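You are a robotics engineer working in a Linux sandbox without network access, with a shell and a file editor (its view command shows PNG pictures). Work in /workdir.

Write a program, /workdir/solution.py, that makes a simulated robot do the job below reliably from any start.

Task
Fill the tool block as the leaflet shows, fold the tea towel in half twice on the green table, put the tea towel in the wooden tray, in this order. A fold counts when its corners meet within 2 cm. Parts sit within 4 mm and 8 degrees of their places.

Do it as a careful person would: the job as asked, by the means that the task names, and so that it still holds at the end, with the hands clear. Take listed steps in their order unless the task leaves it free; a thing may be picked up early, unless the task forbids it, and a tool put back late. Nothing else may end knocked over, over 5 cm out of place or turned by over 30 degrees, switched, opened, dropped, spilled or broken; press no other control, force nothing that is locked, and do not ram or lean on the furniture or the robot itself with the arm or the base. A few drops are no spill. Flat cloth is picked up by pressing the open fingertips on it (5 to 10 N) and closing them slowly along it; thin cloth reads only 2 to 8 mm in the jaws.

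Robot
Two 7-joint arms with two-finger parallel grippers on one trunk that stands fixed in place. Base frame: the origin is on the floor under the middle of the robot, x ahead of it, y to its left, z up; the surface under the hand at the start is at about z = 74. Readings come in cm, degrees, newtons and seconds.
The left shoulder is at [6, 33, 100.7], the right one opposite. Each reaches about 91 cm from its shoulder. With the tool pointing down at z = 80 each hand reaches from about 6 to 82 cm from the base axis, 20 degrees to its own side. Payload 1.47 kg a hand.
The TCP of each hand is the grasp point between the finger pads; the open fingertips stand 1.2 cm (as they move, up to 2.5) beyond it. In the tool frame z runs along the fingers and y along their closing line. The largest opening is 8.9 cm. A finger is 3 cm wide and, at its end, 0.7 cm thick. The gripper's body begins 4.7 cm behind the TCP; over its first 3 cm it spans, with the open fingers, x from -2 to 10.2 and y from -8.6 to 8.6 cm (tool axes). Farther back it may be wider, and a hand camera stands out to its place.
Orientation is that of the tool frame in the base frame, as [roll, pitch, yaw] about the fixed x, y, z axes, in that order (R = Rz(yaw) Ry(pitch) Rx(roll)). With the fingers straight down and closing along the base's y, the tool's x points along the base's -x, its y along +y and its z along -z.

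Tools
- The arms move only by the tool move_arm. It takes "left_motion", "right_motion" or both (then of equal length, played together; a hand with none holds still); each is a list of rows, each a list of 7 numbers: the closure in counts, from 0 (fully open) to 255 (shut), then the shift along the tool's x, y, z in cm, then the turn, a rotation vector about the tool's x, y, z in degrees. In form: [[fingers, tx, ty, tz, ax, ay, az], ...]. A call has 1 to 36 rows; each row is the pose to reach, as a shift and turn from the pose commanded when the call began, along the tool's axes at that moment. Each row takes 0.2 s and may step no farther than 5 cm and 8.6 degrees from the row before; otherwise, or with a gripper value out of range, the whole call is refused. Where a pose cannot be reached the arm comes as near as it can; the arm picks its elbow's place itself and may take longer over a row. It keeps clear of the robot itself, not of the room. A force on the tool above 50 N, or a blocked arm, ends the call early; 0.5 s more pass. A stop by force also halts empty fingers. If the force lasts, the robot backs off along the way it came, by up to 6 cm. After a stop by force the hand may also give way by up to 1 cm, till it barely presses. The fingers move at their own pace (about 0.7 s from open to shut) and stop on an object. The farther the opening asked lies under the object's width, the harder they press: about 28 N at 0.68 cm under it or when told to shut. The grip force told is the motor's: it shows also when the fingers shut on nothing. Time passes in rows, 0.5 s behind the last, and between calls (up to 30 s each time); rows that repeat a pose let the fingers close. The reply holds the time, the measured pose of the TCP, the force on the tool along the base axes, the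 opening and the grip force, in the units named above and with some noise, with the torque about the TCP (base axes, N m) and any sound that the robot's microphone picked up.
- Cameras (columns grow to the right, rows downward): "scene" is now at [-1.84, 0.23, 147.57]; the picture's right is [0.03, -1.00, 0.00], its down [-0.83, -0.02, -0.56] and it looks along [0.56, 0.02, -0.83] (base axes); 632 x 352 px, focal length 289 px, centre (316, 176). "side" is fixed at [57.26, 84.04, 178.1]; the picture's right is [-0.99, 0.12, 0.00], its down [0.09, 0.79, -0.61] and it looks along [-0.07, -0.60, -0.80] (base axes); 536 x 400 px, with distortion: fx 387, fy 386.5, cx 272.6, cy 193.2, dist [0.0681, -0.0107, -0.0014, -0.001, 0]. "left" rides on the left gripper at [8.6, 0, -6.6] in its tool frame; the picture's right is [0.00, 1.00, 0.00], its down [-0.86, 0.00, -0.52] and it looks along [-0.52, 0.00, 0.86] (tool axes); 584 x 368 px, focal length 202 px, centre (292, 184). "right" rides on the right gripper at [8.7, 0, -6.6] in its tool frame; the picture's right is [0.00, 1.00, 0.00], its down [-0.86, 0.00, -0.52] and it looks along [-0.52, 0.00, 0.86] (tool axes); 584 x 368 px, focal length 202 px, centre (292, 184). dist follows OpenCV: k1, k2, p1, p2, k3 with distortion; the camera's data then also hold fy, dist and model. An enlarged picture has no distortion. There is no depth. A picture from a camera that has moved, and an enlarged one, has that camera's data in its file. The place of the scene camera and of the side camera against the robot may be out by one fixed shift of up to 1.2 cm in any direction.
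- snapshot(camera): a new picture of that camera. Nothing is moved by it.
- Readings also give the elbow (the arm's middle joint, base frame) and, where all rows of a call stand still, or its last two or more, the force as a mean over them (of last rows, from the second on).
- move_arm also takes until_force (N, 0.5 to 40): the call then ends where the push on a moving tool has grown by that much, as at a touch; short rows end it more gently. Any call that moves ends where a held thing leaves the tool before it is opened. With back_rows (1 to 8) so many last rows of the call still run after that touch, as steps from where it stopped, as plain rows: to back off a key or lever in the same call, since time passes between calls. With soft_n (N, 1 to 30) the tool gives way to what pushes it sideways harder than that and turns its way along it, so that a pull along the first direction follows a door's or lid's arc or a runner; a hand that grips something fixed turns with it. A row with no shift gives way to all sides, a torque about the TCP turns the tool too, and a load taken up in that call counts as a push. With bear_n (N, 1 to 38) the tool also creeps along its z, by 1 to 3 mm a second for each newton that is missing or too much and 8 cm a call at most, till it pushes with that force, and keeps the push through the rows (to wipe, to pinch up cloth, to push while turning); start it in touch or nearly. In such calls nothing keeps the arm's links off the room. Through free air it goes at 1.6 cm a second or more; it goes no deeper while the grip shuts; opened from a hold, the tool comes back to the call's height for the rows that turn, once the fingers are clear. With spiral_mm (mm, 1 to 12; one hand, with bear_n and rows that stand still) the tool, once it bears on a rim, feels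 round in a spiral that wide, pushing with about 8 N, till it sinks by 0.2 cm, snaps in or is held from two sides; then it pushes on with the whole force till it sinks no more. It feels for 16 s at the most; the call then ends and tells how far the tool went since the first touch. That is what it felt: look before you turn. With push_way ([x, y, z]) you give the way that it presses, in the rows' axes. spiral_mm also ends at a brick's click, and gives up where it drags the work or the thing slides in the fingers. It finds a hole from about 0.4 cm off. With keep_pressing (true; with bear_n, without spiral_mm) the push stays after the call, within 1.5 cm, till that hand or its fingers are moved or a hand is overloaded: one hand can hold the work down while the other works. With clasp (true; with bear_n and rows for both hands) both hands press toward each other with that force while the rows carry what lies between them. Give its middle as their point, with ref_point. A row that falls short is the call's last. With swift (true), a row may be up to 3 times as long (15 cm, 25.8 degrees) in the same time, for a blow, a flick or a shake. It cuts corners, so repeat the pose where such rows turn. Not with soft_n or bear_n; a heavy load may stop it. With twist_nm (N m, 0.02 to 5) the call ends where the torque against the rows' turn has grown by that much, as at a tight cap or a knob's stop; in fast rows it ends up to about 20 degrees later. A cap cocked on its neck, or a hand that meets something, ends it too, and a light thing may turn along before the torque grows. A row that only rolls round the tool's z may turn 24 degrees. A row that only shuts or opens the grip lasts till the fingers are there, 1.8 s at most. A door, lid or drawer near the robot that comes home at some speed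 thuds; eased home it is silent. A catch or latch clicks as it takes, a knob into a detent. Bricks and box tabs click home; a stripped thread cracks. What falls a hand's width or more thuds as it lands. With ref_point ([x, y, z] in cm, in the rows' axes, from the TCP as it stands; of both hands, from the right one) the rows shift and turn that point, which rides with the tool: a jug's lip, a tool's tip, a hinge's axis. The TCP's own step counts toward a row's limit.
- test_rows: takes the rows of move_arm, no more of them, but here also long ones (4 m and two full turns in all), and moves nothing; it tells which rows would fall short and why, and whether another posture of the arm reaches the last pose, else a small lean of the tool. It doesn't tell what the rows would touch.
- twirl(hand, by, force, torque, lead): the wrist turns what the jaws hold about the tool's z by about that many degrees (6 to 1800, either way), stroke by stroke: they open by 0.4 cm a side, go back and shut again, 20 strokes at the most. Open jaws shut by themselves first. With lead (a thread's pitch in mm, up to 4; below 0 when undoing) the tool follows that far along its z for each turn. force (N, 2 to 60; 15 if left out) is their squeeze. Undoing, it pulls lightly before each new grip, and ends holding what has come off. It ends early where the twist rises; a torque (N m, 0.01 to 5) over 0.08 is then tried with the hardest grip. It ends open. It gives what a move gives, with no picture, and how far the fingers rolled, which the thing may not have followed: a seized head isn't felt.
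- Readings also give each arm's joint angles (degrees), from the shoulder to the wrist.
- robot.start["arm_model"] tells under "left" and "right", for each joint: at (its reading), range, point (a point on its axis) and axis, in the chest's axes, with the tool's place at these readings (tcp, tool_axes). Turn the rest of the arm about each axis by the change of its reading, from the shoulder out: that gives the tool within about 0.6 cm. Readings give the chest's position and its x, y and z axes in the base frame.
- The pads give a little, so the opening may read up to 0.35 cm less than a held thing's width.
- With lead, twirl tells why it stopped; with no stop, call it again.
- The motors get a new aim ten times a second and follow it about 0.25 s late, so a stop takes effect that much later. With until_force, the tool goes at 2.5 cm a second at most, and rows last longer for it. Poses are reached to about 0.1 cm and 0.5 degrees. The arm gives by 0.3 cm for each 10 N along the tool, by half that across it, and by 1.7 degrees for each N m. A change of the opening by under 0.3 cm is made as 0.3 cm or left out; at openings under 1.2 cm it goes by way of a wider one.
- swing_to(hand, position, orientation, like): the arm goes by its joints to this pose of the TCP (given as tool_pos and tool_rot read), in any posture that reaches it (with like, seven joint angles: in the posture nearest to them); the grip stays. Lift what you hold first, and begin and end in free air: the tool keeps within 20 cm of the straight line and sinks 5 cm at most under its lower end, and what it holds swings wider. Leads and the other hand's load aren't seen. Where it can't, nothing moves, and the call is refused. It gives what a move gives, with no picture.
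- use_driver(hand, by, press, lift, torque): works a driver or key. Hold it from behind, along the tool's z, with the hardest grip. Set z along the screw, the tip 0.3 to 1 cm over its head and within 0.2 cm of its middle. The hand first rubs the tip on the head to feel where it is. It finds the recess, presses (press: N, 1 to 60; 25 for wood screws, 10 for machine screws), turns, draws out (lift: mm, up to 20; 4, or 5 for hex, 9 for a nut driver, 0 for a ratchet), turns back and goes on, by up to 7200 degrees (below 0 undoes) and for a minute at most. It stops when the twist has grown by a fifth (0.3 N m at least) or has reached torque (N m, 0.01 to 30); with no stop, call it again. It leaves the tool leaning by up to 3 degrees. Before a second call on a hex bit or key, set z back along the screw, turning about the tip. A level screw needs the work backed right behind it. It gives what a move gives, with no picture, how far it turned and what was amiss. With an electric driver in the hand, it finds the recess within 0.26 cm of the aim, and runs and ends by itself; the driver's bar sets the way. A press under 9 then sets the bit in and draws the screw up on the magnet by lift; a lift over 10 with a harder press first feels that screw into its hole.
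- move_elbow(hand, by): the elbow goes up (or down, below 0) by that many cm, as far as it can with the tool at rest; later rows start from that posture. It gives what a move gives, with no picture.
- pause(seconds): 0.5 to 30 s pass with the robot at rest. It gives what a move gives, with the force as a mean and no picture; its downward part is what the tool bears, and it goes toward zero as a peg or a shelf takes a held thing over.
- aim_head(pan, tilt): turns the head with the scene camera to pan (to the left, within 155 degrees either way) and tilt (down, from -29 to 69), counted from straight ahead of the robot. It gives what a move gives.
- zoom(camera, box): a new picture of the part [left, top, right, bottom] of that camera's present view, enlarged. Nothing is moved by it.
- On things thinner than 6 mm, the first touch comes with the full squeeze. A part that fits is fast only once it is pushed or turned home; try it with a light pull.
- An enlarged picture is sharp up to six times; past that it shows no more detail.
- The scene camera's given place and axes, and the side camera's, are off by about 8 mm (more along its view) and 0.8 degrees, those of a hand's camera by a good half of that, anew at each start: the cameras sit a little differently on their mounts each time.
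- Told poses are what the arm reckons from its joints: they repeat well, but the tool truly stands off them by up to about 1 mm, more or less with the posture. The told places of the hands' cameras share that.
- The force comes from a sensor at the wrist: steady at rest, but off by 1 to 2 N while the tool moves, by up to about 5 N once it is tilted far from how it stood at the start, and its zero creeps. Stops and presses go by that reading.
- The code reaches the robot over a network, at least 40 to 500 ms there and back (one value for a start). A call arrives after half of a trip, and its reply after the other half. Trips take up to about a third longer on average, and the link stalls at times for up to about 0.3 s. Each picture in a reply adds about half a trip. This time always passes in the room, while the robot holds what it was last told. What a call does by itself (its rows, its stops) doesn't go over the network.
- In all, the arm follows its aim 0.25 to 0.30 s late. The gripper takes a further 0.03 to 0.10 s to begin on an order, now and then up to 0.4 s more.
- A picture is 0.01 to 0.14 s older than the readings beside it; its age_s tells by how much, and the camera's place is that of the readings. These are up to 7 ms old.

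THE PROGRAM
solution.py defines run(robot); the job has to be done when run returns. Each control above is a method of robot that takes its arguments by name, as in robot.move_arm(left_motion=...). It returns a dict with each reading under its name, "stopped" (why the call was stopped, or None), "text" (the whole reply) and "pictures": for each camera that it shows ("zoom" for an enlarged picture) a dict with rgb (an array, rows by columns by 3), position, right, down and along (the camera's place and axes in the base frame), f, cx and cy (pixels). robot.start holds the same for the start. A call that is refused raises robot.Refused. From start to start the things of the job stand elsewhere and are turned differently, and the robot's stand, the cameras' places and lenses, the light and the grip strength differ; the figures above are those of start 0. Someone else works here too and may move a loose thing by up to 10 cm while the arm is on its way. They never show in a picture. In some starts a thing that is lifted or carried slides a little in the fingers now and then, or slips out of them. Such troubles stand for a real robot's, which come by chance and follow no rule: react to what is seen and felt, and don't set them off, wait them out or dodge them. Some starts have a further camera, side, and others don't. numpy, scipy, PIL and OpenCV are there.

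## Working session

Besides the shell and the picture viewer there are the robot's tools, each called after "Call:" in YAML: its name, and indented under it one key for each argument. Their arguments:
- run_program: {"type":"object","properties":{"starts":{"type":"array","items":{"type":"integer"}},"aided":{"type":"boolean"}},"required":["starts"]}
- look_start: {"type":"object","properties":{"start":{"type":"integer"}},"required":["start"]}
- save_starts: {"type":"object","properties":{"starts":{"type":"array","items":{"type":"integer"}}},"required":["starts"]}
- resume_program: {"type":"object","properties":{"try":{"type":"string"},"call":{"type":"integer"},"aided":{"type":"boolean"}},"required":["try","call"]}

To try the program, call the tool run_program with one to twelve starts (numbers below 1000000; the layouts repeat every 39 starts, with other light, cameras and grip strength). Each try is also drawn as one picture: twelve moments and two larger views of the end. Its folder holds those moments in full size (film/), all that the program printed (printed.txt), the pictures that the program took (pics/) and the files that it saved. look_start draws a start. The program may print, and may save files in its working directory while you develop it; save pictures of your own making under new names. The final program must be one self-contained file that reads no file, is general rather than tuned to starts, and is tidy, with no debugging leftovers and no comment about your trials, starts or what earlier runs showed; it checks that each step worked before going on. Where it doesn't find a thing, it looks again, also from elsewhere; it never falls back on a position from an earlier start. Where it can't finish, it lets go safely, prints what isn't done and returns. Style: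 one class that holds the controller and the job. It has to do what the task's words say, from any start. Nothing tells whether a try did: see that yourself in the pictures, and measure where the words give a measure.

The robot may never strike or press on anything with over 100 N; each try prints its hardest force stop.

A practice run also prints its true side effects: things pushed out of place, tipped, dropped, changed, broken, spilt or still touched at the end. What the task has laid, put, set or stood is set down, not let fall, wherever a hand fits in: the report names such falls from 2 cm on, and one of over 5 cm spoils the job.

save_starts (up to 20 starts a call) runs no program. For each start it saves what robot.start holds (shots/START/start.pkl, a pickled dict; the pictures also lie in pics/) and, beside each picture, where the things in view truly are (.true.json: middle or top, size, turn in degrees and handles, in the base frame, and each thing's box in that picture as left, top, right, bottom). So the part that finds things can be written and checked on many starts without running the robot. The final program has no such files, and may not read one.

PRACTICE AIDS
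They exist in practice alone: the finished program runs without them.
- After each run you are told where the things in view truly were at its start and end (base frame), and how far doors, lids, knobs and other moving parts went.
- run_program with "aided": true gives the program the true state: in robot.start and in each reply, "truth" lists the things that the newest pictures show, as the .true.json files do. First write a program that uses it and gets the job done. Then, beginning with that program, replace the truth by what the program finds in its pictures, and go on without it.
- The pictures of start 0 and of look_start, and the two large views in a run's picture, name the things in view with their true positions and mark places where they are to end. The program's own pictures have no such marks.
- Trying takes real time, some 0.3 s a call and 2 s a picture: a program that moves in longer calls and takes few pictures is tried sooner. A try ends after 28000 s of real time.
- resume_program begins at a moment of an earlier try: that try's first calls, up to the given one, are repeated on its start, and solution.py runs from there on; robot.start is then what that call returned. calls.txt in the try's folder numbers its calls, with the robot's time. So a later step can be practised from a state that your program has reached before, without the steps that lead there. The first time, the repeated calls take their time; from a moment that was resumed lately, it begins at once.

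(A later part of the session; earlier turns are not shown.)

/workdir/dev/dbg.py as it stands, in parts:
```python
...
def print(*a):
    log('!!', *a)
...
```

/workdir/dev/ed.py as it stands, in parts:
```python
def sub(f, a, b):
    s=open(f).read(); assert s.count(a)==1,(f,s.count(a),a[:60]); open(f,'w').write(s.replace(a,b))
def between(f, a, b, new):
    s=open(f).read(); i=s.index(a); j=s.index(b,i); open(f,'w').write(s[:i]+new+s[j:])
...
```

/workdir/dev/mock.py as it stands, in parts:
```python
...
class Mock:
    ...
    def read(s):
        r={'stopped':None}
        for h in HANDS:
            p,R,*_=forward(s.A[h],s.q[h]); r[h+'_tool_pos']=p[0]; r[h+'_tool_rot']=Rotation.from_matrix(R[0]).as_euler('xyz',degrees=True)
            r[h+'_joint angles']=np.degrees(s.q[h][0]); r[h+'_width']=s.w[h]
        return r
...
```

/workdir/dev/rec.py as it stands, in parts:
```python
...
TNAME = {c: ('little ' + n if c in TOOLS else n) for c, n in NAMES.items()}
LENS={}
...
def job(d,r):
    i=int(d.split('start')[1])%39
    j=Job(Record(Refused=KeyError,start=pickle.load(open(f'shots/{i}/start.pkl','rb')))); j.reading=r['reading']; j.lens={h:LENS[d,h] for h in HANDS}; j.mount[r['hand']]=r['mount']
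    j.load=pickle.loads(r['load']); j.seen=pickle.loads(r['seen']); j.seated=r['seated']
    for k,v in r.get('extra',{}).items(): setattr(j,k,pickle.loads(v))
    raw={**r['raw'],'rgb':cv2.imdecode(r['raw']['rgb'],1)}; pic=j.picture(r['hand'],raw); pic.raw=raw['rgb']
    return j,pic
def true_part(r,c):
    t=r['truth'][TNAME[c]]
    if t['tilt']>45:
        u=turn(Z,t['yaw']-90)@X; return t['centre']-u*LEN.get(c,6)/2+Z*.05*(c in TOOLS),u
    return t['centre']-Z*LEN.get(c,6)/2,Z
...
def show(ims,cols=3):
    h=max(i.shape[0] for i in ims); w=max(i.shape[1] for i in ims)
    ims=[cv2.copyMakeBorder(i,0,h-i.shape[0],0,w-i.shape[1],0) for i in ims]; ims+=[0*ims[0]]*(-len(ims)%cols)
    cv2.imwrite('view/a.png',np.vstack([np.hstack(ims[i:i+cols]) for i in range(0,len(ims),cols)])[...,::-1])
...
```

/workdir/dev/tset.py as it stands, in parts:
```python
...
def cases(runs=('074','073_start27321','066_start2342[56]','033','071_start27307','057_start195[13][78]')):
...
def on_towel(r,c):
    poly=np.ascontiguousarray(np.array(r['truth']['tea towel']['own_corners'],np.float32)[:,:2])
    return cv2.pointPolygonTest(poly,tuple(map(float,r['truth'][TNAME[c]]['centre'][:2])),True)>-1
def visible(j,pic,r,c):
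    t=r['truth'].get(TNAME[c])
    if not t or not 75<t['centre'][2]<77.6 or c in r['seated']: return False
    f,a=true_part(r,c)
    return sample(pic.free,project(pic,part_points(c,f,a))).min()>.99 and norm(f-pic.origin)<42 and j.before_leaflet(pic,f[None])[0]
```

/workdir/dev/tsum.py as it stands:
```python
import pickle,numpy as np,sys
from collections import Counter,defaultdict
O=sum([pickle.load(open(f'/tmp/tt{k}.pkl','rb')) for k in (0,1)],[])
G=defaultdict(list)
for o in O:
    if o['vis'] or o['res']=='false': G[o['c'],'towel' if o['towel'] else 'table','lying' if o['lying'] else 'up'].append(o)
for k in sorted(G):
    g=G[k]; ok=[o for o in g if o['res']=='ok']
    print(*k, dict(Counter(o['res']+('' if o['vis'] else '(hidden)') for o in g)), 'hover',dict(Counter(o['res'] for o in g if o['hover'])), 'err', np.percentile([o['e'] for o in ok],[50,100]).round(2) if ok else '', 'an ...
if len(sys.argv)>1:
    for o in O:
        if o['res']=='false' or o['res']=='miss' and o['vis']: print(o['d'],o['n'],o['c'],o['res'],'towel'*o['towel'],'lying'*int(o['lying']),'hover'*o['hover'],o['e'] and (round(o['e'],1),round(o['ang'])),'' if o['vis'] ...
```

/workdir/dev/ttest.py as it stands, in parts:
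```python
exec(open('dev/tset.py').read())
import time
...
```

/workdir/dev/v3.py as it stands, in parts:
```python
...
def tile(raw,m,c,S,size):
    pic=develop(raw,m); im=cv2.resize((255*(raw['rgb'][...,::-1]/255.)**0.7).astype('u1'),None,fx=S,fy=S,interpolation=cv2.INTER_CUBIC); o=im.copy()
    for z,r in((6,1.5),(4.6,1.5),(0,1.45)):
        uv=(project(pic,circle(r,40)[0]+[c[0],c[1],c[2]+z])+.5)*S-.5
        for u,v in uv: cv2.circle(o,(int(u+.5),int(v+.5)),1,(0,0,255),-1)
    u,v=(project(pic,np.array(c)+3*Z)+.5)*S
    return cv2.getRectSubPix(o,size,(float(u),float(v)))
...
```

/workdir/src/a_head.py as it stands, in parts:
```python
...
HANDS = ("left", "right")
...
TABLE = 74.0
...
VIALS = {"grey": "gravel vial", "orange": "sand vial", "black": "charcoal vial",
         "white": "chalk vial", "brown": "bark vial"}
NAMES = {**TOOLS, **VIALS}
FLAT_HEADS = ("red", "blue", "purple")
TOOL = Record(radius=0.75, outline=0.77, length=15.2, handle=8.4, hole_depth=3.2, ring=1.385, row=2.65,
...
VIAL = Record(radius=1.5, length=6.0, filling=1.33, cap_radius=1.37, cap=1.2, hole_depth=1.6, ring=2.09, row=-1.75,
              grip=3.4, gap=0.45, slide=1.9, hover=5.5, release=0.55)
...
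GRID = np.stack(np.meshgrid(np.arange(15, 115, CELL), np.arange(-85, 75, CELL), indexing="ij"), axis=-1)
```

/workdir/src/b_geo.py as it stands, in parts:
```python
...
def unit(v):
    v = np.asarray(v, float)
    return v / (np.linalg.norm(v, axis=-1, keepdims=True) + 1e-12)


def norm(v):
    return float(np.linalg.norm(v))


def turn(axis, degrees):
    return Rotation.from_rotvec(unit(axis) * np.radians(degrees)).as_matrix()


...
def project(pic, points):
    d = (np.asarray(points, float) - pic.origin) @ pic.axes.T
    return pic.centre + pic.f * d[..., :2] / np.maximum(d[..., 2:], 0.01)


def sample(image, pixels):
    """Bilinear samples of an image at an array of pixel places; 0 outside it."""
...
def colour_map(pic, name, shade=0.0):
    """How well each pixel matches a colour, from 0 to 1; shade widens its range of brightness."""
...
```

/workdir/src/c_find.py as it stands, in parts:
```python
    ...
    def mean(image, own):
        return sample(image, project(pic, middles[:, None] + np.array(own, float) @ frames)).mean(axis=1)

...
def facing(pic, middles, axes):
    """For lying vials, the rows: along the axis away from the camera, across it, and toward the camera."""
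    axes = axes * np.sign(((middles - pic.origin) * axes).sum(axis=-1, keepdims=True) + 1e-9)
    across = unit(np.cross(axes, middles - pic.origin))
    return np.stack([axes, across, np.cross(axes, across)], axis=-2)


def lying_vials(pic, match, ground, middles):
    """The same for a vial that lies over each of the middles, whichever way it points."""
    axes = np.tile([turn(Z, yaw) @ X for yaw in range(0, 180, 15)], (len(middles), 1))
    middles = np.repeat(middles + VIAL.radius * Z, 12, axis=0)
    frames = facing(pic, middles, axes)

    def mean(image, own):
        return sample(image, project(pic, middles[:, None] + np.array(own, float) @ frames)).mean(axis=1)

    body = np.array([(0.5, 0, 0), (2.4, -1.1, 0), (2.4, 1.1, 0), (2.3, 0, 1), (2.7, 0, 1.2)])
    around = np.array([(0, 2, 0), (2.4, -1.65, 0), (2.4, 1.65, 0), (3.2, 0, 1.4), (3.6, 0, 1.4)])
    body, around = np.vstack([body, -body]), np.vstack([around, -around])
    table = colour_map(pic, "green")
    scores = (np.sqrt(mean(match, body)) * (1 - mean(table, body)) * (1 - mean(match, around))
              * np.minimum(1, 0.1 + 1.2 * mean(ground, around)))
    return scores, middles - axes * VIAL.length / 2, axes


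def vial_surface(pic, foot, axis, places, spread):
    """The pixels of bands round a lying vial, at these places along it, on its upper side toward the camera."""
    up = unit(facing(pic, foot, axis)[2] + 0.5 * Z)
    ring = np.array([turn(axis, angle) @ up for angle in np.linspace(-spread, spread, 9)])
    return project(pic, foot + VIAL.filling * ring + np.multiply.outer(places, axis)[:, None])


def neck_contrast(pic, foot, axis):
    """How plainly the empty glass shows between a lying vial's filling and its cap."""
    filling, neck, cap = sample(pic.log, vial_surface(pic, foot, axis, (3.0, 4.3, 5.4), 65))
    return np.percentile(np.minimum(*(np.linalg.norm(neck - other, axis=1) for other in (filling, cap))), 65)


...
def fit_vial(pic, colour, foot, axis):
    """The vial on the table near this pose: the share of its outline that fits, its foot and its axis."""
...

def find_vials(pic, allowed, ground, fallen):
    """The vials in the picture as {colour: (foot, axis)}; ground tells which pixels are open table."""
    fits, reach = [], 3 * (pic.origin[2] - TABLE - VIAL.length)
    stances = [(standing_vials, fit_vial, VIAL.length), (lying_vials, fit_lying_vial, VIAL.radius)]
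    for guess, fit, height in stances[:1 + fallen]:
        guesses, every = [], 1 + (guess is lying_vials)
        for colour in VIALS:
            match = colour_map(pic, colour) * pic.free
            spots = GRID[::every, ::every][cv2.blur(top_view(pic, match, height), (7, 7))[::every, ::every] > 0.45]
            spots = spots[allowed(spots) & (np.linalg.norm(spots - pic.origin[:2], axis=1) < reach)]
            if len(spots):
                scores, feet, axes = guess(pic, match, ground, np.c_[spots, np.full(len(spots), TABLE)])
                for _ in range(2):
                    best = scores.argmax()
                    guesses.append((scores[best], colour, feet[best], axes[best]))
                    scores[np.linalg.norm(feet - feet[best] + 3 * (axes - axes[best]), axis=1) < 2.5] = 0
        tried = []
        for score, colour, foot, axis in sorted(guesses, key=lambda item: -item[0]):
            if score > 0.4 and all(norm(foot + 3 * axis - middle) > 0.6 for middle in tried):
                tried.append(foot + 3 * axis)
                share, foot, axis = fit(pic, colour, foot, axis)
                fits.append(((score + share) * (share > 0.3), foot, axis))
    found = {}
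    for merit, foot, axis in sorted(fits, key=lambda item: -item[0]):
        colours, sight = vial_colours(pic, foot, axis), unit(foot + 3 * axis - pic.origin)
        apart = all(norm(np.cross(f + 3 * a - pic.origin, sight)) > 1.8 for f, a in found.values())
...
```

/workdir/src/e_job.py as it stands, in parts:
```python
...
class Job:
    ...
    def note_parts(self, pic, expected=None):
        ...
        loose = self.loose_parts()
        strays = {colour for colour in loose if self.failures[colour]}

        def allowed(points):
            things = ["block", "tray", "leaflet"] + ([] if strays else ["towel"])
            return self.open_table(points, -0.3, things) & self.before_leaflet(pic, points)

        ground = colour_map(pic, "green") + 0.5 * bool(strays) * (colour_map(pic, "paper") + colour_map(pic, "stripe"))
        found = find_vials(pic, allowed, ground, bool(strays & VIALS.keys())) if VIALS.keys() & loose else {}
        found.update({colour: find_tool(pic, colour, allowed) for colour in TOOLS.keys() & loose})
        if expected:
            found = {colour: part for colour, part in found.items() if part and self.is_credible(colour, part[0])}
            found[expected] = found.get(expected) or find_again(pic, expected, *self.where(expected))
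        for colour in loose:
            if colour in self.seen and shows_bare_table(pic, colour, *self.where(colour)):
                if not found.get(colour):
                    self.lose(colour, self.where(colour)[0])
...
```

```bash
cd /workdir && python dev/tsum.py 1 | tail -n +19 | sed 's/_start2../ /' | awk '{printf "%s; ", $0} END {print ""}' | sed -E 's/ +/ /g; s/np.float64//g' | cut -c1-9000
```

```text
white towel up {'false': 2, 'miss': 8, 'ok': 3, 'false(hidden)': 2} hover {'miss': 3, 'ok': 1} err [0.13 0.22] ang 0; 057_start19537 60 brown false lying (0.1, 179) hidden; 066 25 25 brown miss None ; 066 25 25 white miss lying None ; 066 25 87 brown false (1.7, 0) hidden; 066 25 87 orange false (1.3, 0) hidden; 066 26 59 white miss lying None ; 066 26 70 white miss lying None ; 066 26 82 white miss lying None ; 066 26 93 white miss lying None ; 066 26 106 white miss lying None ; 066 26 121 white miss lying None ; 071 07 141 grey miss None ; 073 21 240 white miss towel lying None ; 073 21 246 white miss towel lying None ; 073 21 252 white false towel lying (2.2, 90) hidden; 073 21 259 white false towel lying (2.3, 90) hidden; 073 21 265 white false towel lying (1.5, 90) ; 073 21 271 white false towel lying (9.5, 90) ; 073 21 288 white miss towel lying None ; 073 21 292 white miss towel lying None ; 073 21 310 white miss towel lying None ; 074 01 77 white false towel lying (0.3, 178) hidden; 074 01 84 grey false lying (41.7, 90) hidden; 074 01 84 white false towel lying (0.1, 179) ; 074 01 89 grey false lying (0.4, 178) hidden; 074 01 89 white false towel lying (7.8, 90) hidden; 074 01 101 white miss towel lying None ; 074 01 111 grey false lying (43.6, 90) hidden; 074 01 111 white miss towel lying None ; 074 01 120 white miss towel lying hover None ; 074 01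 128 grey false lying (0.1, 179) hidden; 074 04 68 white false towel lying (19.0, 90) hidden; 074 04 88 grey miss None ; 074 04 88 black miss lying None ; 074 04 98 white false towel lying (28.1, 173) hidden; 074 04 111 white miss towel lying hover None ; 074 04 111 black false lying (10.3, 90) hidden; 074 04 122 black miss lying None ; 074 10 70 white false (28.1, 0) hidden; 074 10 80 white false (1.2, 0) hidden; 074 10 80 black false towel lying (0.2, 178) ; 074 10 85 white false (33.4, 90) hidden; 074 10 85 black miss towel lying None ; 074 10 95 brown false towel (7.8, 0) hidden; 074 10 95 grey miss towel None ; 074 10 95 white false (33.2, 0) hidden; 074 10 95 black false towel lying (4.2, 90) ; 074 10 106 black false towel lying hover (0.1, 179) ; 074 10 114 grey false towel (34.2, 0) hidden; 074 10 114 white miss hover None ; 074 10 119 black false towel lying (2.5, 90) ; 074 13 77 white false towel lying (19.1, 73) hidden; 074 13 77 black false (6138.1, 0) hidden; 074 13 84 white miss towel lying None ; 074 13 89 white miss towel lying None ; 074 13 95 white miss towel lying None ; 074 13 111 white miss towel lying hover None ; 074 13 118 white false towel lying (0.1, 178) ; 074 19 74 grey false towel lying (4.8, 90) ; 074 19 74 white false (32.7, 90) hidden; 074 19 86 grey miss towel lying None ; 074 19 92 grey miss towel lying None ; 074 21 41 grey false (28.3, 0) hidden; 074 21 47 grey false (38.6, 90) hidden; 074 21 47 white false (21.8, 90) hidden; 074 21 52 white miss None ; 074 21 68 grey miss None ; 074 26 112 grey false (45.0, 0) hidden; 074 26 112 white miss towel lying None ; 074 26 121 white false towel lying (0.0, 178) ; 074 35 61 black false (10.3, 0) hidden; 074 35 67 white false towel (4.1, 0) ; 074 35 100 white miss towel hover None ; 074 35 100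 black miss None ; 074 35 110 white miss towel None ; 074 38 71 black false towel lying (0.1, 180) hidden; 074 38 83 grey miss towel None ; 074 38 83 orange false towel lying (4.7, 90) ; 074 38 83 black false towel lying (0.3, 180) ; 074 38 96 orange miss towel lying hover None ; 074 38 102 black false towel lying hover (0.1, 180) hidden; 074 38 110 grey false towel (16.5, 0) hidden; 074 38 110 white miss towel hover None ; 074 38 115 black false towel lying (0.1, 179) ; 057_start19537 45 brown false lying (2.0, 90) hidden; 066 25 35 brown false (1.8, 0) hidden; 066 25 46 grey false (23.8, 0) hidden; 066 25 59 grey false (31.6, 0) hidden; 066 26 21 white false towel lying (1.9, 90) ; 066 26 36 white miss lying None ; 066 26 48 black false (30.1, 0) hidden; 066 26 48 white miss lying None ; 066 26 48 brown false (39.6, 0) hidden; 066 26 57 black false (29.9, 0) hidden; 066 26 57 white miss lying None ; 066 26 57 brown false (39.5, 0) hidden; 066 26 66 black false (29.9, 0) hidden; 066 26 66 white miss lying None ; 066 26 79 black false (30.0, 0) hidden; 066 26 79 white false lying (7.3, 90) ; 066 26 79 brown false (40.0, 0) hidden; 066 26 79 grey false (34.7, 0) hidden; 066 26 91 black false (30.2, 0) hidden; 066 26 91 white miss lying None ; 066 26 102 black false (30.1, 0) hidden; 066 26 102 white false lying (6.4, 90) ; 066 26 102 brown false (39.8, 0) hidden; 066 26 115 white miss lying None ; 066 26 115 orange miss None ; 066 26 123 white miss lying None ; 073 21 242 white false towel lying (1.6, 90) ; 073 21 250 white false towel lying (1.9, 90) hidden; 073 21 256 white miss towel lying None ; 073 21 262 white miss towel lying None ; 073 21 274 white false towel lying (25.2, 7) ; 073 21 284 white miss towel lying None ; 073 21 296 white false towel lying (8.5, 90) hidden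; 073 21 302 white false towel lying (17.0, 90) ; 073 21 314 white miss towel lying None ; 074 01 81 white false towel lying (19.0, 90) ; 074 01 87 grey false lying (52.2, 30) hidden; 074 01 108 white miss towel lying None ; 074 01 108 grey false lying (0.3, 179) hidden; 074 01 117 black false towel (2.7, 0) ; 074 01 117 white miss towel lying None ; 074 01 122 white false towel lying hover (0.2, 173) ; 074 01 131 white miss towel lying None ; 074 04 71 white false towel lying (1.8, 90) ; 074 04 71 grey false (38.0, 0) hidden; 074 04 78 black miss lying None ; 074 04 85 black miss lying None ; 074 04 85 white miss towel lying None ; 074 04 93 black miss lying None ; 074 04 106 white false towel lying (19.1, 90) ; 074 04 106 brown false towel lying (6.4, 90) hidden; 074 04 115 white miss towel lying hover None ; 074 04 115 grey false (33.4, 0) hidden; 074 10 75 black false towel lying (2.2, 90) hidden; 074 10 75 white false (29.7, 90) hidden; 074 10 83 white false (27.9, 90) hidden; 074 10 90 black false towel lying (0.3, 179) ; 074 10 101 black false towel lying (0.2, 179) ; 074 10 116 white miss hover None ; 074 10 116 grey false towel (34.2, 0) hidden; 074 10 122 black false towel lying (0.1, 179) ; 074 10 122 white miss None ; 074 10 122 orange miss towel None ; 074 13 81 white false towel lying (14.9, 90) ; 074 13 87 white false towel lying (1.5, 90) hidden; 074 13 108 white false towel lying (0.1, 178) ; 074 13 113 white false towel lying hover (0.1, 178) ; 074 19 76 grey miss towel lying None ; 074 19 83 brown miss towel None ; 074 19 83 orange miss towel None ; 074 19 89 grey miss towel lying None ; 074 19 110 grey miss towel lying None ; 074 21 71 white miss None ; 074 21 71 grey false (15.7, 0) hidden; 074 26 77 white false towel lying (9.7, 90) ; 074 26 88 white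 false towel lying (8.9, 125) hidden; 074 26 106 white miss towel lying None ; 074 26 115 white miss towel lying hover None ; 074 35 64 white miss towel None ; 074 35 72 black false (2.1, 0) hidden; 074 35 78 white false towel (20.2, 90) ; 074 35 88 white miss towel None ; 074 35 88 grey false towel (12.9, 0) hidden; 074 35 94 white miss towel None ; 074 35 113 white false towel (14.2, 90) hidden; 074 38 75 white miss towel None ; 074 38 75 orange false towel lying (2.2, 90) ; 074 38 75 grey false towel (17.3, 0) hidden; 074 38 81 black false towel lying (0.3, 180) ; 074 38 91 black false towel lying (0.3, 180) ; 074 38 91 orange miss towel lying None ; 074 38 91 grey false towel (21.1, 0) ; 074 38 99 black false towel lying (7.6, 90) hidden; 074 38 99 white false towel (13.6, 0) hidden; 074 38 112 white miss towel hover None ; 074 38 112 orange false towel lying (3.6, 90) ; 074 38 118 black false towel lying (0.1, 179) ; 074 38 118 grey miss towel None ; 
```

```bash
cd /workdir && cat > /tmp/v.py <<'E'
exec(open('dev/tset.py').read())
ims=[];cnt=Counter()
for d,n,r,h in cases(('074','033','066_start23426')):
    j,pic=job(d,r)
    for c in ('black','brown','orange','grey','white'):
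        if not visible(j,pic,r,c): continue
        f,a=true_part(r,c)
        if a[2]<.5 and cnt[d,c]<dict(black=4,brown=1,orange=1,grey=1,white=2*d.startswith('066'))[c]:
            cnt[d,c]+=1; s=pic.f/((f+3*a-pic.origin)@pic.axes[2])
            half=int(5*s); k=200/(2*half)
            u,v=project(pic,f+3*a); M=np.array([[k,0,k*(half-u)],[0,k,k*(half-v)]],float)
            im=cv2.warpAffine((255*(pic.raw/255.)**.6).astype(np.uint8),M,(200,200),flags=cv2.INTER_CUBIC)
            q=M@[*project(pic,f+7.2*a),1]; cv2.circle(im,tuple(q.astype(int)),3,(255,0,0),-1)
            cv2.putText(im,f'{d[1:3]} {d[-2:]} {n} {c} {norm(f-pic.origin):.0f}',(2,12),0,.45,(0,0,255),1); ims.append((c,im))
print(len(ims)); show([i for c,i in sorted(ims,key=lambda x:x[0])][:54],9)
E
python /tmp/v.py
```

```text
43
```

View /workdir/view/a.png

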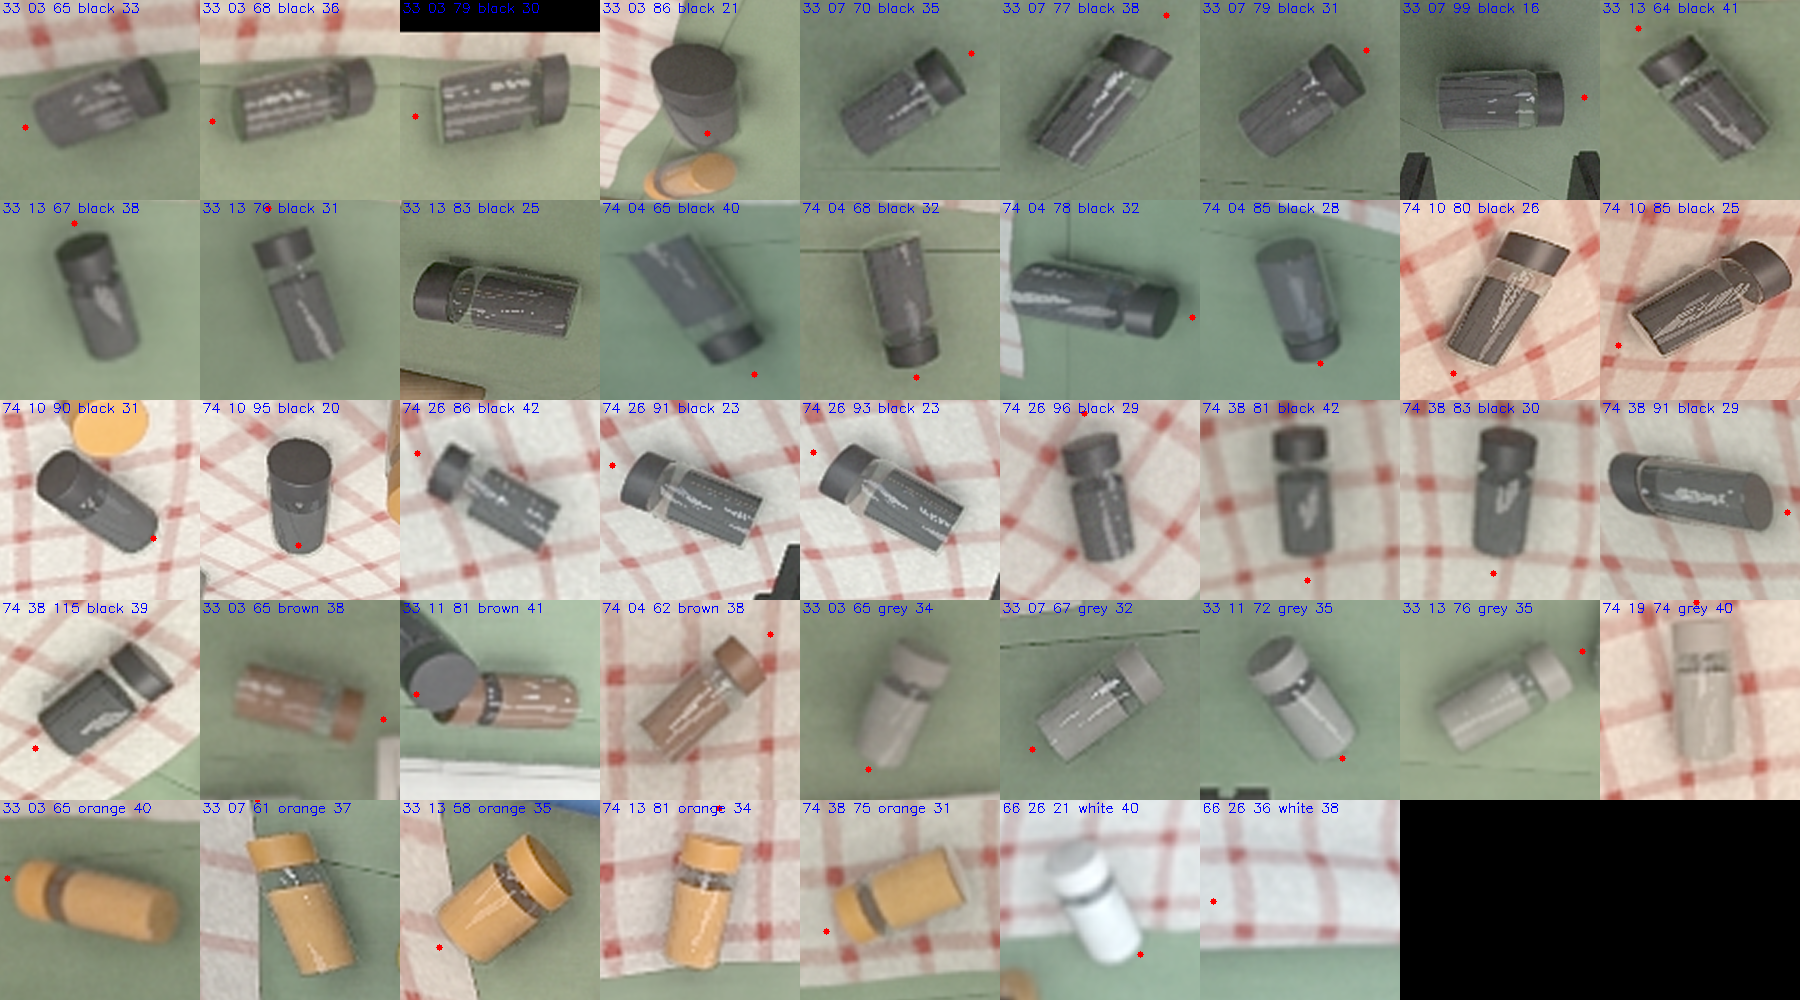

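```bash
cd /workdir && cat > dev/mkset.py <<'E'
exec(open('dev/tset.py').read())
C=list(cases(('074','073_start27321','033','071_start27307','032_start1000[59]')))
votes=Counter(); out=[]; cnt=Counter()
for d,n,r,h in C:
    cnt[d]+=1
    if d.startswith('032') and cnt[d]%8: continue
    try: j,pic=job(d,r)
    except Exception as e: print(d,n,e); continue
    T={}
    for c in VIALS:
        t=r['truth'].get(TNAME[c])
        if not t or c in r['seated']: continue
        f,a=true_part(r,c); vis=visible(j,pic,r,c)
        if a[2]<.5 and vis:
            votes[d,c,t['yaw']]+=neck_contrast(pic,f,a)-neck_contrast(pic,f+6*a,-a)
        T[c]=dict(f=f,a=a,vis=vis,towel=on_towel(r,c),yaw=t['yaw'])
    out.append(dict(d=d,n=n,r=r,h=h,T=T,lens={k:LENS[d,k] for k in HANDS}))
for o in out:
    for c,t in o['T'].items():
        v=votes[o['d'],c,t['yaw']]; t['sure']=t['a'][2]>.5 or abs(v)>.15
        if t['a'][2]<.5 and v<0: t['f'],t['a']=t['f']+6*t['a'],-t['a']
pickle.dump(out,open('/tmp/vset.pkl','wb')); print(len(out),{k:round(float(v),1) for k,v in votes.items()})
E
python dev/mkset.py | sed 's/_start/ /g' | cut -c1-2500
cat > dev/vset.py <<'E'
exec(open('dev/rec.py').read())
SET=pickle.load(open('/tmp/vset.pkl','rb'))
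def get(o):
    for k in HANDS: LENS[o['d'],k]=o['lens'][k]
    return job(o['d'],o['r'])
E
cat > /tmp/v.py <<'E'
exec(open('dev/vset.py').read())
P={}
S=np.arange(-1,7.1,.25)
for o in SET:
    if not o['d'].startswith('07'): continue
    j,pic=get(o)
    for c in ('white','grey'):
        t=o['T'].get(c)
        if not t or not t['vis'] or not t['towel']: continue
        f,a=t['f'],t['a']; to=pic.origin-f-4.3*a; cs=unit(to)@a; to=unit(to-(to@a)*a); ac=np.cross(a,to)
        L=np.array([sample(pic.brightness,project(pic,f+np.outer(S,a)+1.35*(np.cos(th)*to+np.sin(th)*ac))) for th in np.radians([-50,-25,0,25,50])]).mean(0)
        P.setdefault((c,a[2]<.5,'end' if cs>.6 else 'foot' if cs<-.4 else 'side'),[]).append(L)
print(S[12:])
for k,v in sorted(P.items()): print(k,len(v),'\n',np.mean(v,0)[12:])
E
python /tmp/v.py
```

```text
243 {('032 10005', 'white', -33.0): -10.7, ('033 10003', 'grey', 65.0): -3.9, ('033 10003', 'orange', -19.0): 7.0, ('033 10003', 'black', 14.0): -1.8, ('033 10003', 'brown', 160.0): 3.9, ('033 10003', 'white', 178.0): -8.0, ('033 10007', 'orange', -70.0): 2.6, ('033 10007', 'grey', 33.0): -6.7, ('033 10007', 'white', -48.0): 12.0, ('033 10007', 'black', -143.0): 1.6, ('033 10011', 'white', -170.0): -10.9, ('033 10011', 'grey', 124.0): -8.8, ('033 10011', 'brown', 1.0): 2.3, ('033 10013', 'orange', 39.0): -4.0, ('033 10013', 'black', -71.0): 1.2, ('033 10013', 'white', 98.0): -8.2, ('033 10013', 'grey', -140.0): 3.2, ('071 27307', 'white', -77.0): 3.1, ('073 27321', 'white', -89.0): 15.3, ('074 27301', 'white', -153.0): -11.4, ('074 27304', 'brown', -142.0): 2.4, ('074 27304', 'black', 104.0): 1.4, ('074 27304', 'white', 107.0): -6.5, ('074 27310', 'black', 37.0): -2.6, ('074 27313', 'orange', -106.0): 4.1, ('074 27313', 'white', 70.0): -9.5, ('074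 27319', 'grey', -97.0): 6.0, ('074 27326', 'white', 124.0): -6.6, ('074 27326', 'black', -41.0): 3.8, ('074 27338', 'orange', 16.0): 6.1, ('074 27338', 'black', 85.0): -1.9}
[2.   2.25 2.5  2.75 3.   3.25 3.5  3.75 4.   4.25 4.5  4.75 5.   5.25 5.5  5.75 6.   6.25 6.5  6.75 7.  ]
('grey', np.False_, 'end') 22 
 [-0.16 -0.16 -0.16 -0.15 -0.15 -0.16 -0.18 -0.21 -0.3  -0.36 -0.34 -0.25 -0.15 -0.11 -0.08 -0.02  0.12  0.19  0.21  0.21  0.22]
('grey', np.False_, 'side') 4 
 [-0.1  -0.08 -0.06 -0.05 -0.05 -0.05 -0.06 -0.18 -0.35 -0.46 -0.31 -0.16 -0.04 -0.05 -0.02  0.08  0.25  0.33  0.29  0.18  0.13]
('grey', np.True_, 'end') 1 
 [ 0.04  0.02  0.02  0.01  0.   -0.02 -0.02 -0.02 -0.38 -0.53 -0.61 -0.39 -0.02 -0.03 -0.04 -0.05 -0.2  -0.38 -0.4  -0.43 -0.37]
('grey', np.True_, 'foot') 3 
 [ 0.04  0.04  0.04  0.03  0.02  0.03  0.02 -0.01 -0.47 -0.53 -0.54 -0.32 -0.01 -0.02 -0.01  0.04  0.32  0.39  0.39  0.41  0.39]
('grey', np.True_, 'side') 4 
 [-0.01 -0.   -0.   -0.01 -0.02 -0.03 -0.02 -0.   -0.13 -0.28 -0.35 -0.24 -0.15 -0.07 -0.05 -0.04  0.02  0.08  0.11  0.17  0.18]
('white', np.False_, 'end') 13 
 [0.23 0.24 0.25 0.26 0.27 0.28 0.27 0.24 0.13 0.07 0.12 0.27 0.37 0.39 0.43 0.5  0.66 0.71 0.72 0.73 0.72]
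('white', np.True_, 'end') 5 
 [0.57 0.57 0.58 0.58 0.59 0.59 0.6  0.52 0.27 0.13 0.1  0.32 0.41 0.52 0.6  0.59 0.51 0.45 0.39 0.33 0.28]
('white', np.True_, 'foot') 9 
 [ 0.59  0.58  0.58  0.57  0.57  0.56  0.55  0.51  0.19 -0.07 -0.08  0.14  0.51  0.64  0.65  0.64  0.51  0.3   0.23  0.21  0.2 ]
('white', np.True_, 'side') 28 
 [ 0.57  0.58  0.58  0.58  0.59  0.59  0.59  0.54  0.2  -0.08 -0.07  0.23  0.59  0.64  0.64  0.63  0.52  0.36  0.31  0.3   0.3 ]
```

```bash
cd /workdir && cat > /tmp/v.py <<'E'
exec(open('dev/vset.py').read())
P={}
def marks(pic, feet, axes):
    across = unit(np.cross(axes, pic.origin - feet)); angles = np.radians(np.linspace(-55, 55, 5))[:, None]
    ring = VIAL.filling * (np.cos(angles) * np.cross(across, axes)[:, None] + np.sin(angles) * across[:, None])
    bands = feet[:, None] + np.array((0.5, 1.5, 2.5, 3.4, 5.3, 4.35))[:, None] * axes[:, None]
    red, green, _ = np.moveaxis(sample(pic.log, project(pic, bands[:, :, None] + ring[:, None])), -1, 0)
    dark = np.minimum(red[:, 3], red[:, 4]) - red[:, 5]
    return dark, (red - green)[:, :5].std(axis=(1, 2)), (red - green)[:, 5].mean(1) - (red - green)[:, :5].mean(axis=(1, 2))
for o in SET:
    j,pic=get(o)
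    for c in ('white','grey','black'):
        t=o['T'].get(c)
        if not t or not t['vis']: continue
        f,a=t['f'],t['a']
        px=project(pic, f + list(product((-0.7, 0, 0.7), (-0.7, 0, 0.7), [VIAL.length]))) if a[2]>.5 else vial_surface(pic, f, a, (1, 2, 3, 5.4), 25)
        dk,sd,nr=marks(pic,f[None],a[None])
        P.setdefault((c,'lying' if a[2]<.5 else 'up','towel' if t['towel'] else 'table',norm(f+3*a-pic.origin)<22),[]).append((np.median(sample(pic.brightness,px)),np.median(sample(pic.saturation,px)),dk.mean(),sd[0],nr[0]))
for k,v in sorted(P.items()): v=np.array(v); print(*k,len(v),*[np.percentile(v[:,i],[0,20,80,100]) for i in range(4)])
E
python /tmp/v.py
```

```text
black lying table False 21 [-0.51 -0.47 -0.35 -0.26] [0.03 0.04 0.05 0.06] [-0.68 -0.35 -0.07  0.1 ] [0.02 0.03 0.06 0.07]
black lying table True 6 [-0.56 -0.5  -0.39 -0.35] [0.04 0.04 0.05 0.06] [-0.71 -0.66 -0.14  0.01] [0.02 0.03 0.06 0.08]
black lying towel False 18 [-0.69 -0.59 -0.39 -0.06] [0.03 0.05 0.05 0.05] [-1.04 -0.7  -0.1   0.05] [0.03 0.03 0.06 0.08]
black lying towel True 2 [-0.9  -0.85 -0.67 -0.62] [0.04 0.04 0.05 0.05] [-0.45 -0.41 -0.29 -0.25] [0.03 0.04 0.04 0.05]
black up table False 12 [-0.79 -0.72 -0.49 -0.42] [0.04 0.05 0.06 0.13] [-0.45 -0.39 -0.2  -0.05] [0.04 0.05 0.07 0.09]
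black up table True 10 [-1.05 -0.88 -0.68 -0.01] [0.03 0.04 0.05 0.05] [-0.49 -0.47 -0.33 -0.32] [0.04 0.04 0.05 0.06]
black up towel False 11 [-0.7  -0.66 -0.53 -0.28] [0.04 0.04 0.06 0.07] [-0.27 -0.14 -0.    0.03] [0.03 0.03 0.05 0.05]
black up towel True 2 [-1.04 -0.96 -0.74 -0.67] [0.04 0.04 0.04 0.04] [-0.09 -0.08 -0.05 -0.04] [0.05 0.05 0.05 0.05]
grey lying table False 14 [0.15 0.17 0.32 0.36] [0.02 0.03 0.04 0.06] [0.11 0.36 0.58 0.84] [0.02 0.02 0.04 0.05]
grey lying table True 12 [0.09 0.18 0.27 0.35] [0.02 0.02 0.03 0.04] [0.17 0.37 0.56 0.64] [0.02 0.02 0.02 0.03]
grey lying towel False 7 [0.05 0.07 0.16 0.24] [0.02 0.02 0.03 0.04] [0.05 0.13 0.54 0.58] [0.01 0.02 0.03 0.04]
grey lying towel True 1 [0.01 0.01 0.01 0.01] [0.06 0.06 0.06 0.06] [0.58 0.58 0.58 0.58] [0.02 0.02 0.02 0.02]
grey up table False 14 [0.2  0.24 0.31 0.37] [0.01 0.02 0.03 0.03] [-0.14  0.03  0.18  0.27] [0.02 0.04 0.05 0.07]
grey up table True 8 [0.03 0.11 0.33 0.37] [0.01 0.02 0.03 0.03] [-0.01  0.08  0.17  0.21] [0.03 0.03 0.05 0.06]
grey up towel False 15 [0.17 0.19 0.35 0.44] [0.01 0.01 0.03 0.06] [-0.1   0.04  0.29  0.57] [0.02 0.02 0.03 0.05]
grey up towel True 11 [0.01 0.06 0.24 0.39] [0.01 0.01 0.03 0.03] [-0.01  0.17  0.33  0.34] [0.02 0.02 0.03 0.05]
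white lying table False 23 [0.46 0.66 0.75 0.81] [0.02 0.03 0.04 0.05] [-0.17  0.61  0.92  1.1 ] [0.01 0.02 0.02 0.04]
white lying table True 14 [0.55 0.61 0.77 0.85] [0.02 0.03 0.04 0.05] [0.52 0.75 0.92 0.96] [0.01 0.01 0.03 0.04]
white lying towel False 32 [0.49 0.65 0.73 0.85] [0.02 0.02 0.03 0.05] [0.14 0.46 0.7  0.8 ] [0.01 0.02 0.03 0.04]
white lying towel True 10 [0.53 0.57 0.74 0.79] [0.02 0.03 0.04 0.05] [0.31 0.58 0.73 0.76] [0.01 0.01 0.03 0.03]
white up table False 16 [0.66 0.73 0.82 0.87] [0.01 0.01 0.04 0.11] [-0.23  0.04  0.38  0.47] [0.01 0.03 0.05 0.19]
white up table True 6 [0.47 0.49 0.7  0.71] [0.01 0.01 0.03 0.04] [0.15 0.19 0.35 0.35] [0.02 0.02 0.04 0.04]
white up towel False 7 [0.68 0.74 0.89 0.95] [0.01 0.01 0.02 0.02] [-0.08 -0.06  0.27  0.35] [0.02 0.02 0.03 0.03]
white up towel True 6 [0.43 0.44 0.81 1.07] [0.01 0.02 0.02 0.03] [0.   0.28 0.34 0.39] [0.01 0.02 0.02 0.03]
```

```bash
cd /workdir && cp -r src /tmp/src_c13a && cat dev/ed.py && cat > /tmp/e.py <<'E'
exec(open('dev/ed.py').read())
between(C,'def lying_vials','def vial_surface','''def lying_vials(pic, match, ground, middles):
    """The same for a vial that lies over each of the middles, whichever way it points."""
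    axes = np.tile([turn(Z, yaw) @ X for yaw in range(0, 180, 15)], (len(middles), 1))
    middles = np.repeat(middles + VIAL.radius * Z, 12, axis=0)
    body = np.array([(0.5, 0, 0), (2.4, -1.1, 0), (2.4, 1.1, 0), (2.3, 0, 1), (2.7, 0, 1.2)])
    around = np.array([(0, 2, 0), (2.4, -1.65, 0), (2.4, 1.65, 0), (3.2, 0, 1.4), (3.6, 0, 1.4)])
    pixels = project(pic, middles[:, None] + np.vstack([body, -body, around, -around]) @ facing(pic, middles, axes))
    (inner, outer), (bare, _), (_, clear) = (sample(image, pixels).reshape(-1, 2, 10).mean(axis=2).T
                                             for image in (match, colour_map(pic, "green"), ground))
    scores = np.sqrt(inner) * (1 - bare) * (1 - outer) * np.minimum(1, 0.1 + 1.2 * clear)
    return scores, middles - axes * VIAL.length / 2, axes


def neck_marks(pic, feet, axes):
    """For pale vials at these poses: how dark their necks show, and how free of stripes their bodies are.

    These marks tell them from the towel, which is as pale.
    """
    across, angles = unit(np.cross(axes, pic.origin - feet)), np.radians(np.linspace(-55, 55, 5))[:, None]
    ring = VIAL.filling * (np.cos(angles) * np.cross(across, axes)[:, None] + np.sin(angles) * across[:, None])
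    bands = feet[:, None] + np.array((0.5, 1.5, 2.5, 3.4, 5.3, 4.35))[:, None] * axes[:, None]
    pixels = project(pic, bands[:, :, None] + ring[:, None])
    red, green, _ = np.moveaxis(sample(pic.log, pixels), -1, 0)
    dark = np.clip((np.minimum(red[:, 3], red[:, 4]) - red[:, 5]) / (0.5 - 0.25 * axes[:, 2:]), 0, 1).mean(axis=1)
    even = np.clip((0.085 - (red - green).std(axis=(1, 2))) / 0.035, 0, 1)
    return dark, even * sample(colour_map(pic, "colourless") * pic.free, pixels).mean(axis=(1, 2))


''')
sub(C,'''                scores, feet, axes = guess(pic, match, ground, np.c_[spots, np.full(len(spots), TABLE)])
''','''                scores, feet, axes = guess(pic, match, ground, np.c_[spots, np.full(len(spots), TABLE)])
                if colour in strays & PALE:
                    if guess is lying_vials:
                        scores, feet, axes = np.r_[scores, scores], np.r_[feet, feet + 6 * axes], np.r_[axes, -axes]
                    dark, even = neck_marks(pic, feet, axes)
                    scores = np.maximum(scores, dark) * even
''')
sub(C,'def find_vials(pic, allowed, ground, fallen)','def find_vials(pic, allowed, ground, strays)')
sub(C,'stances[:1 + fallen]','stances[:1 + bool(strays)]')
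sub(E,'bool(strays & VIALS.keys()))','strays & VIALS.keys())')
sub(A,'FLAT_HEADS =','PALE = {"grey", "white"}\nFLAT_HEADS =')
E
python /tmp/e.py && cat > /tmp/v.py <<'E'
exec(open('dev/vset.py').read())
import time
part=int(sys.argv[1])
for o in SET[part::2]:
    if not o['d'].startswith('07'): continue
    for c in ('white',):
        t=o['T'].get(c)
        if not t or not t['vis'] or not t['towel']: continue
        j,pic=get(o); f,a=t['f'],t['a']; t0=time.time()
        spots=GRID[::2,::2].reshape(-1,2) if a[2]<.5 else GRID.reshape(-1,2); spots=spots[np.linalg.norm(spots-f[:2],axis=1)<18]
        m=colour_map(pic,c)*pic.free; g=colour_map(pic,'green')+.5*(colour_map(pic,'paper')+colour_map(pic,'stripe'))
        s,F,A=(lying_vials if a[2]<.5 else standing_vials)(pic,m,g,np.c_[spots,np.full(len(spots),TABLE)])
        if a[2]<.5: s,F,A=np.r_[s,s],np.r_[F,F+6*A],np.r_[A,-A]
        dk,ev=neck_marks(pic,F,A); S=np.maximum(s,dk)*ev
        e=np.linalg.norm(F+3*A-f-3*a,axis=1); near=e<1.5
        far=~near
        for k,u in o['T'].items(): far&=np.linalg.norm(np.cross(F+3*A-pic.origin,unit(u['f']+3*u['a']-pic.origin)),axis=1)>3
        b=np.argmax(S*near); fb=np.argmax(S*far)
        sh,f2,a2=fit_vial(pic,c,F[b],A[b])
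        print(o['d'][-2:],o['n'],'L' if a[2]<.5 else 'U',f'{norm(f-pic.origin):.0f} s {s[b]:.2f} dk {dk[b]:.2f} ev {ev[b]:.2f} e {e[b]:.2f} {np.degrees(np.arccos(min(1,A[b]@a))):.0f} | fit {sh:.2f} e {norm(f2+3*a2-f-3*a):.2f} {np.degrees(np.arccos(min(1,a2@a))):.0f} | far {S[fb]:.2f} {time.time()-t0:.1f}s')
E
export OMP_NUM_THREADS=1; (python /tmp/v.py 0 > /tmp/o0 & python /tmp/v.py 1 > /tmp/o1; wait); sort -k1,1 -k2,2n /tmp/o0 /tmp/o1 | sed 's/0\./\./g'
```

```text
def sub(f, a, b):
    s=open(f).read(); assert s.count(a)==1,(f,s.count(a),a[:60]); open(f,'w').write(s.replace(a,b))
def between(f, a, b, new):
    s=open(f).read(); i=s.index(a); j=s.index(b,i); open(f,'w').write(s[:i]+new+s[j:])
A,B,C,D,E,G,M='src/a_head.py','src/b_geo.py','src/c_find.py','src/d_arm.py','src/e_job.py','dev/dbg.py','dev/mock.py'
01 81 L 35 s .44 dk 1.00 ev 1.00 e .32 3 | fit .83 e .30 0 | far .77 .8s
01 84 L 32 s .73 dk .98 ev .99 e .22 3 | fit .97 e .07 1 | far .70 1.0s
01 101 L 23 s .65 dk .90 ev 1.00 e .22 3 | fit .59 e .15 0 | far .51 1.3s
01 108 L 33 s .54 dk .91 ev 1.00 e .22 3 | fit .75 e .07 2 | far .73 1.2s
01 111 L 26 s .54 dk .87 ev 1.00 e .22 3 | fit .79 e .13 1 | far .61 1.1s
01 117 L 29 s .62 dk .94 ev 1.00 e .22 3 | fit .88 e .04 1 | far .80 1.2s
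01 120 L 15 s .74 dk 1.00 ev 1.00 e .22 3 | fit .42 e .49 0 | far .65 1.1s
01 122 L 13 s .65 dk .94 ev 1.00 e .22 3 | fit .68 e .05 0 | far .36 1.1s
01 131 L 21 s .58 dk .78 ev 1.00 e .22 3 | fit .73 e .15 0 | far .23 1.1s
04 71 L 40 s .62 dk .87 ev 1.00 e .32 2 | fit .77 e .08 1 | far .85 1.1s
04 85 L 24 s .41 dk .80 ev 1.00 e .32 2 | fit .57 e .12 1 | far .77 1.1s
04 106 L 24 s .49 dk .67 ev 1.00 e .81 13 | fit .79 e .16 3 | far .77 1.2s
04 111 L 19 s .39 dk .87 ev 1.00 e .22 2 | fit .69 e .05 1 | far .60 1.0s
04 115 L 18 s .54 dk .84 ev 1.00 e .22 2 | fit .95 e .08 0 | far .50 1.0s
13 81 L 36 s .60 dk .92 ev 1.00 e .36 5 | fit .53 e .18 2 | far .74 .8s
13 84 L 35 s .54 dk .82 ev 1.00 e .36 10 | fit .82 e .28 3 | far .73 1.0s
13 89 L 30 s .47 dk .80 ev .98 e .28 10 | fit .84 e .16 3 | far .78 1.0s
13 95 L 26 s .28 dk .92 ev 1.00 e .42 5 | fit .57 e .22 5 | far .63 1.1s
13 108 L 25 s .73 dk .98 ev 1.00 e .28 10 | fit 1.00 e .11 2 | far .78 .9s
13 111 L 18 s .49 dk .80 ev 1.00 e .28 10 | fit .78 e .18 3 | far .40 1.0s
13 113 L 20 s .63 dk .76 ev 1.00 e .28 5 | fit .97 e .07 2 | far .70 .9s
13 118 L 32 s .67 dk .00 ev 1.00 e .36 170 | fit .82 e .29 178 | far .45 1.1s
21 240 L 27 s .62 dk .89 ev .98 e .37 1 | fit .93 e .11 7 | far .74 1.4s
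21 242 L 24 s .51 dk .80 ev 1.00 e .37 1 | fit .87 e .12 6 | far .73 1.0s
21 246 L 24 s .38 dk .92 ev 1.00 e .37 14 | fit .82 e .10 7 | far .73 1.1s
21 256 L 26 s .33 dk .85 ev 1.00 e .44 16 | fit .27 e .72 20 | far .71 .8s
21 262 L 20 s .73 dk .90 ev .97 e .37 1 | fit .97 e .16 5 | far .67 .9s
21 265 L 30 s .52 dk .76 ev .99 e .44 1 | fit .71 e .12 7 | far .82 1.1s
21 268 L 19 s .62 dk .94 ev 1.00 e .44 1 | fit .77 e .20 5 | far .73 .9s
21 271 L 30 s .55 dk .87 ev .97 e .37 1 | fit .81 e .10 6 | far .74 .9s
21 274 L 23 s .51 dk .84 ev .95 e .44 1 | fit .86 e .20 6 | far .68 .8s
21 284 L 35 s .48 dk .68 ev .96 e .44 1 | fit .95 e .12 6 | far .75 .7s
21 288 L 34 s .34 dk .87 ev .98 e .37 14 | fit .85 e .12 6 | far .69 .8s
21 292 L 31 s .53 dk .90 ev .89 e .37 1 | fit .80 e .11 7 | far .74 .8s
21 302 L 34 s .48 dk .70 ev .98 e .44 1 | fit .86 e .11 6 | far .79 .7s
21 310 L 38 s .62 dk .00 ev .98 e .37 166 | fit .87 e .44 174 | far .72 .9s
21 314 L 35 s .33 dk .92 ev .97 e .37 14 | fit .84 e .13 7 | far .76 .9s
26 77 L 38 s .74 dk .97 ev 1.00 e .00 4 | fit .86 e .03 0 | far .83 1.1s
26 106 L 37 s .65 dk .76 ev 1.00 e .71 4 | fit .66 e .16 0 | far .77 1.1s
26 112 L 28 s .52 dk 1.00 ev 1.00 e .00 4 | fit .78 e .07 1 | far .59 1.1s
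26 115 L 17 s .60 dk .99 ev 1.00 e .00 4 | fit .91 e .04 0 | far .68 1.0s
26 121 L 26 s .65 dk .93 ev 1.00 e .00 4 | fit .64 e .05 1 | far .76 1.1s
35 64 U 39 s .50 dk .93 ev 1.00 e .19 0 | fit .73 e .17 0 | far .62 .3s
35 67 U 33 s .54 dk .00 ev 1.00 e .42 0 | fit .73 e .13 0 | far .77 .3s
35 78 U 24 s .15 dk .96 ev 1.00 e .15 0 | fit .55 e .10 0 | far .61 .3s
35 88 U 35 s .31 dk .96 ev 1.00 e .19 0 | fit .92 e .15 0 | far .54 .2s
35 94 U 29 s .47 dk .09 ev .95 e .19 0 | fit .47 e .10 0 | far .79 .2s
35 100 U 18 s .46 dk 1.00 ev 1.00 e .15 0 | fit .55 e .14 0 | far .51 .2s
35 102 U 20 s .58 dk .95 ev 1.00 e .15 0 | fit .61 e .10 0 | far .52 .3s
35 110 U 32 s .46 dk .85 ev 1.00 e .27 0 | fit .71 e .20 0 | far .53 .3s
38 75 U 40 s .52 dk .96 ev 1.00 e .37 0 | fit .69 e .37 0 | far .49 .2s
38 78 U 33 s .88 dk .00 ev 1.00 e .30 0 | fit .68 e .22 0 | far .58 .3s
38 107 U 24 s .78 dk .00 ev 1.00 e .59 0 | fit .90 e .13 0 | far .55 .2s
38 110 U 18 s .10 dk 1.00 ev 1.00 e .12 0 | fit .67 e .15 0 | far .13 .4s
38 112 U 21 s .14 dk .70 ev 1.00 e .12 0 | fit .72 e .12 0 | far .59 .2s
```

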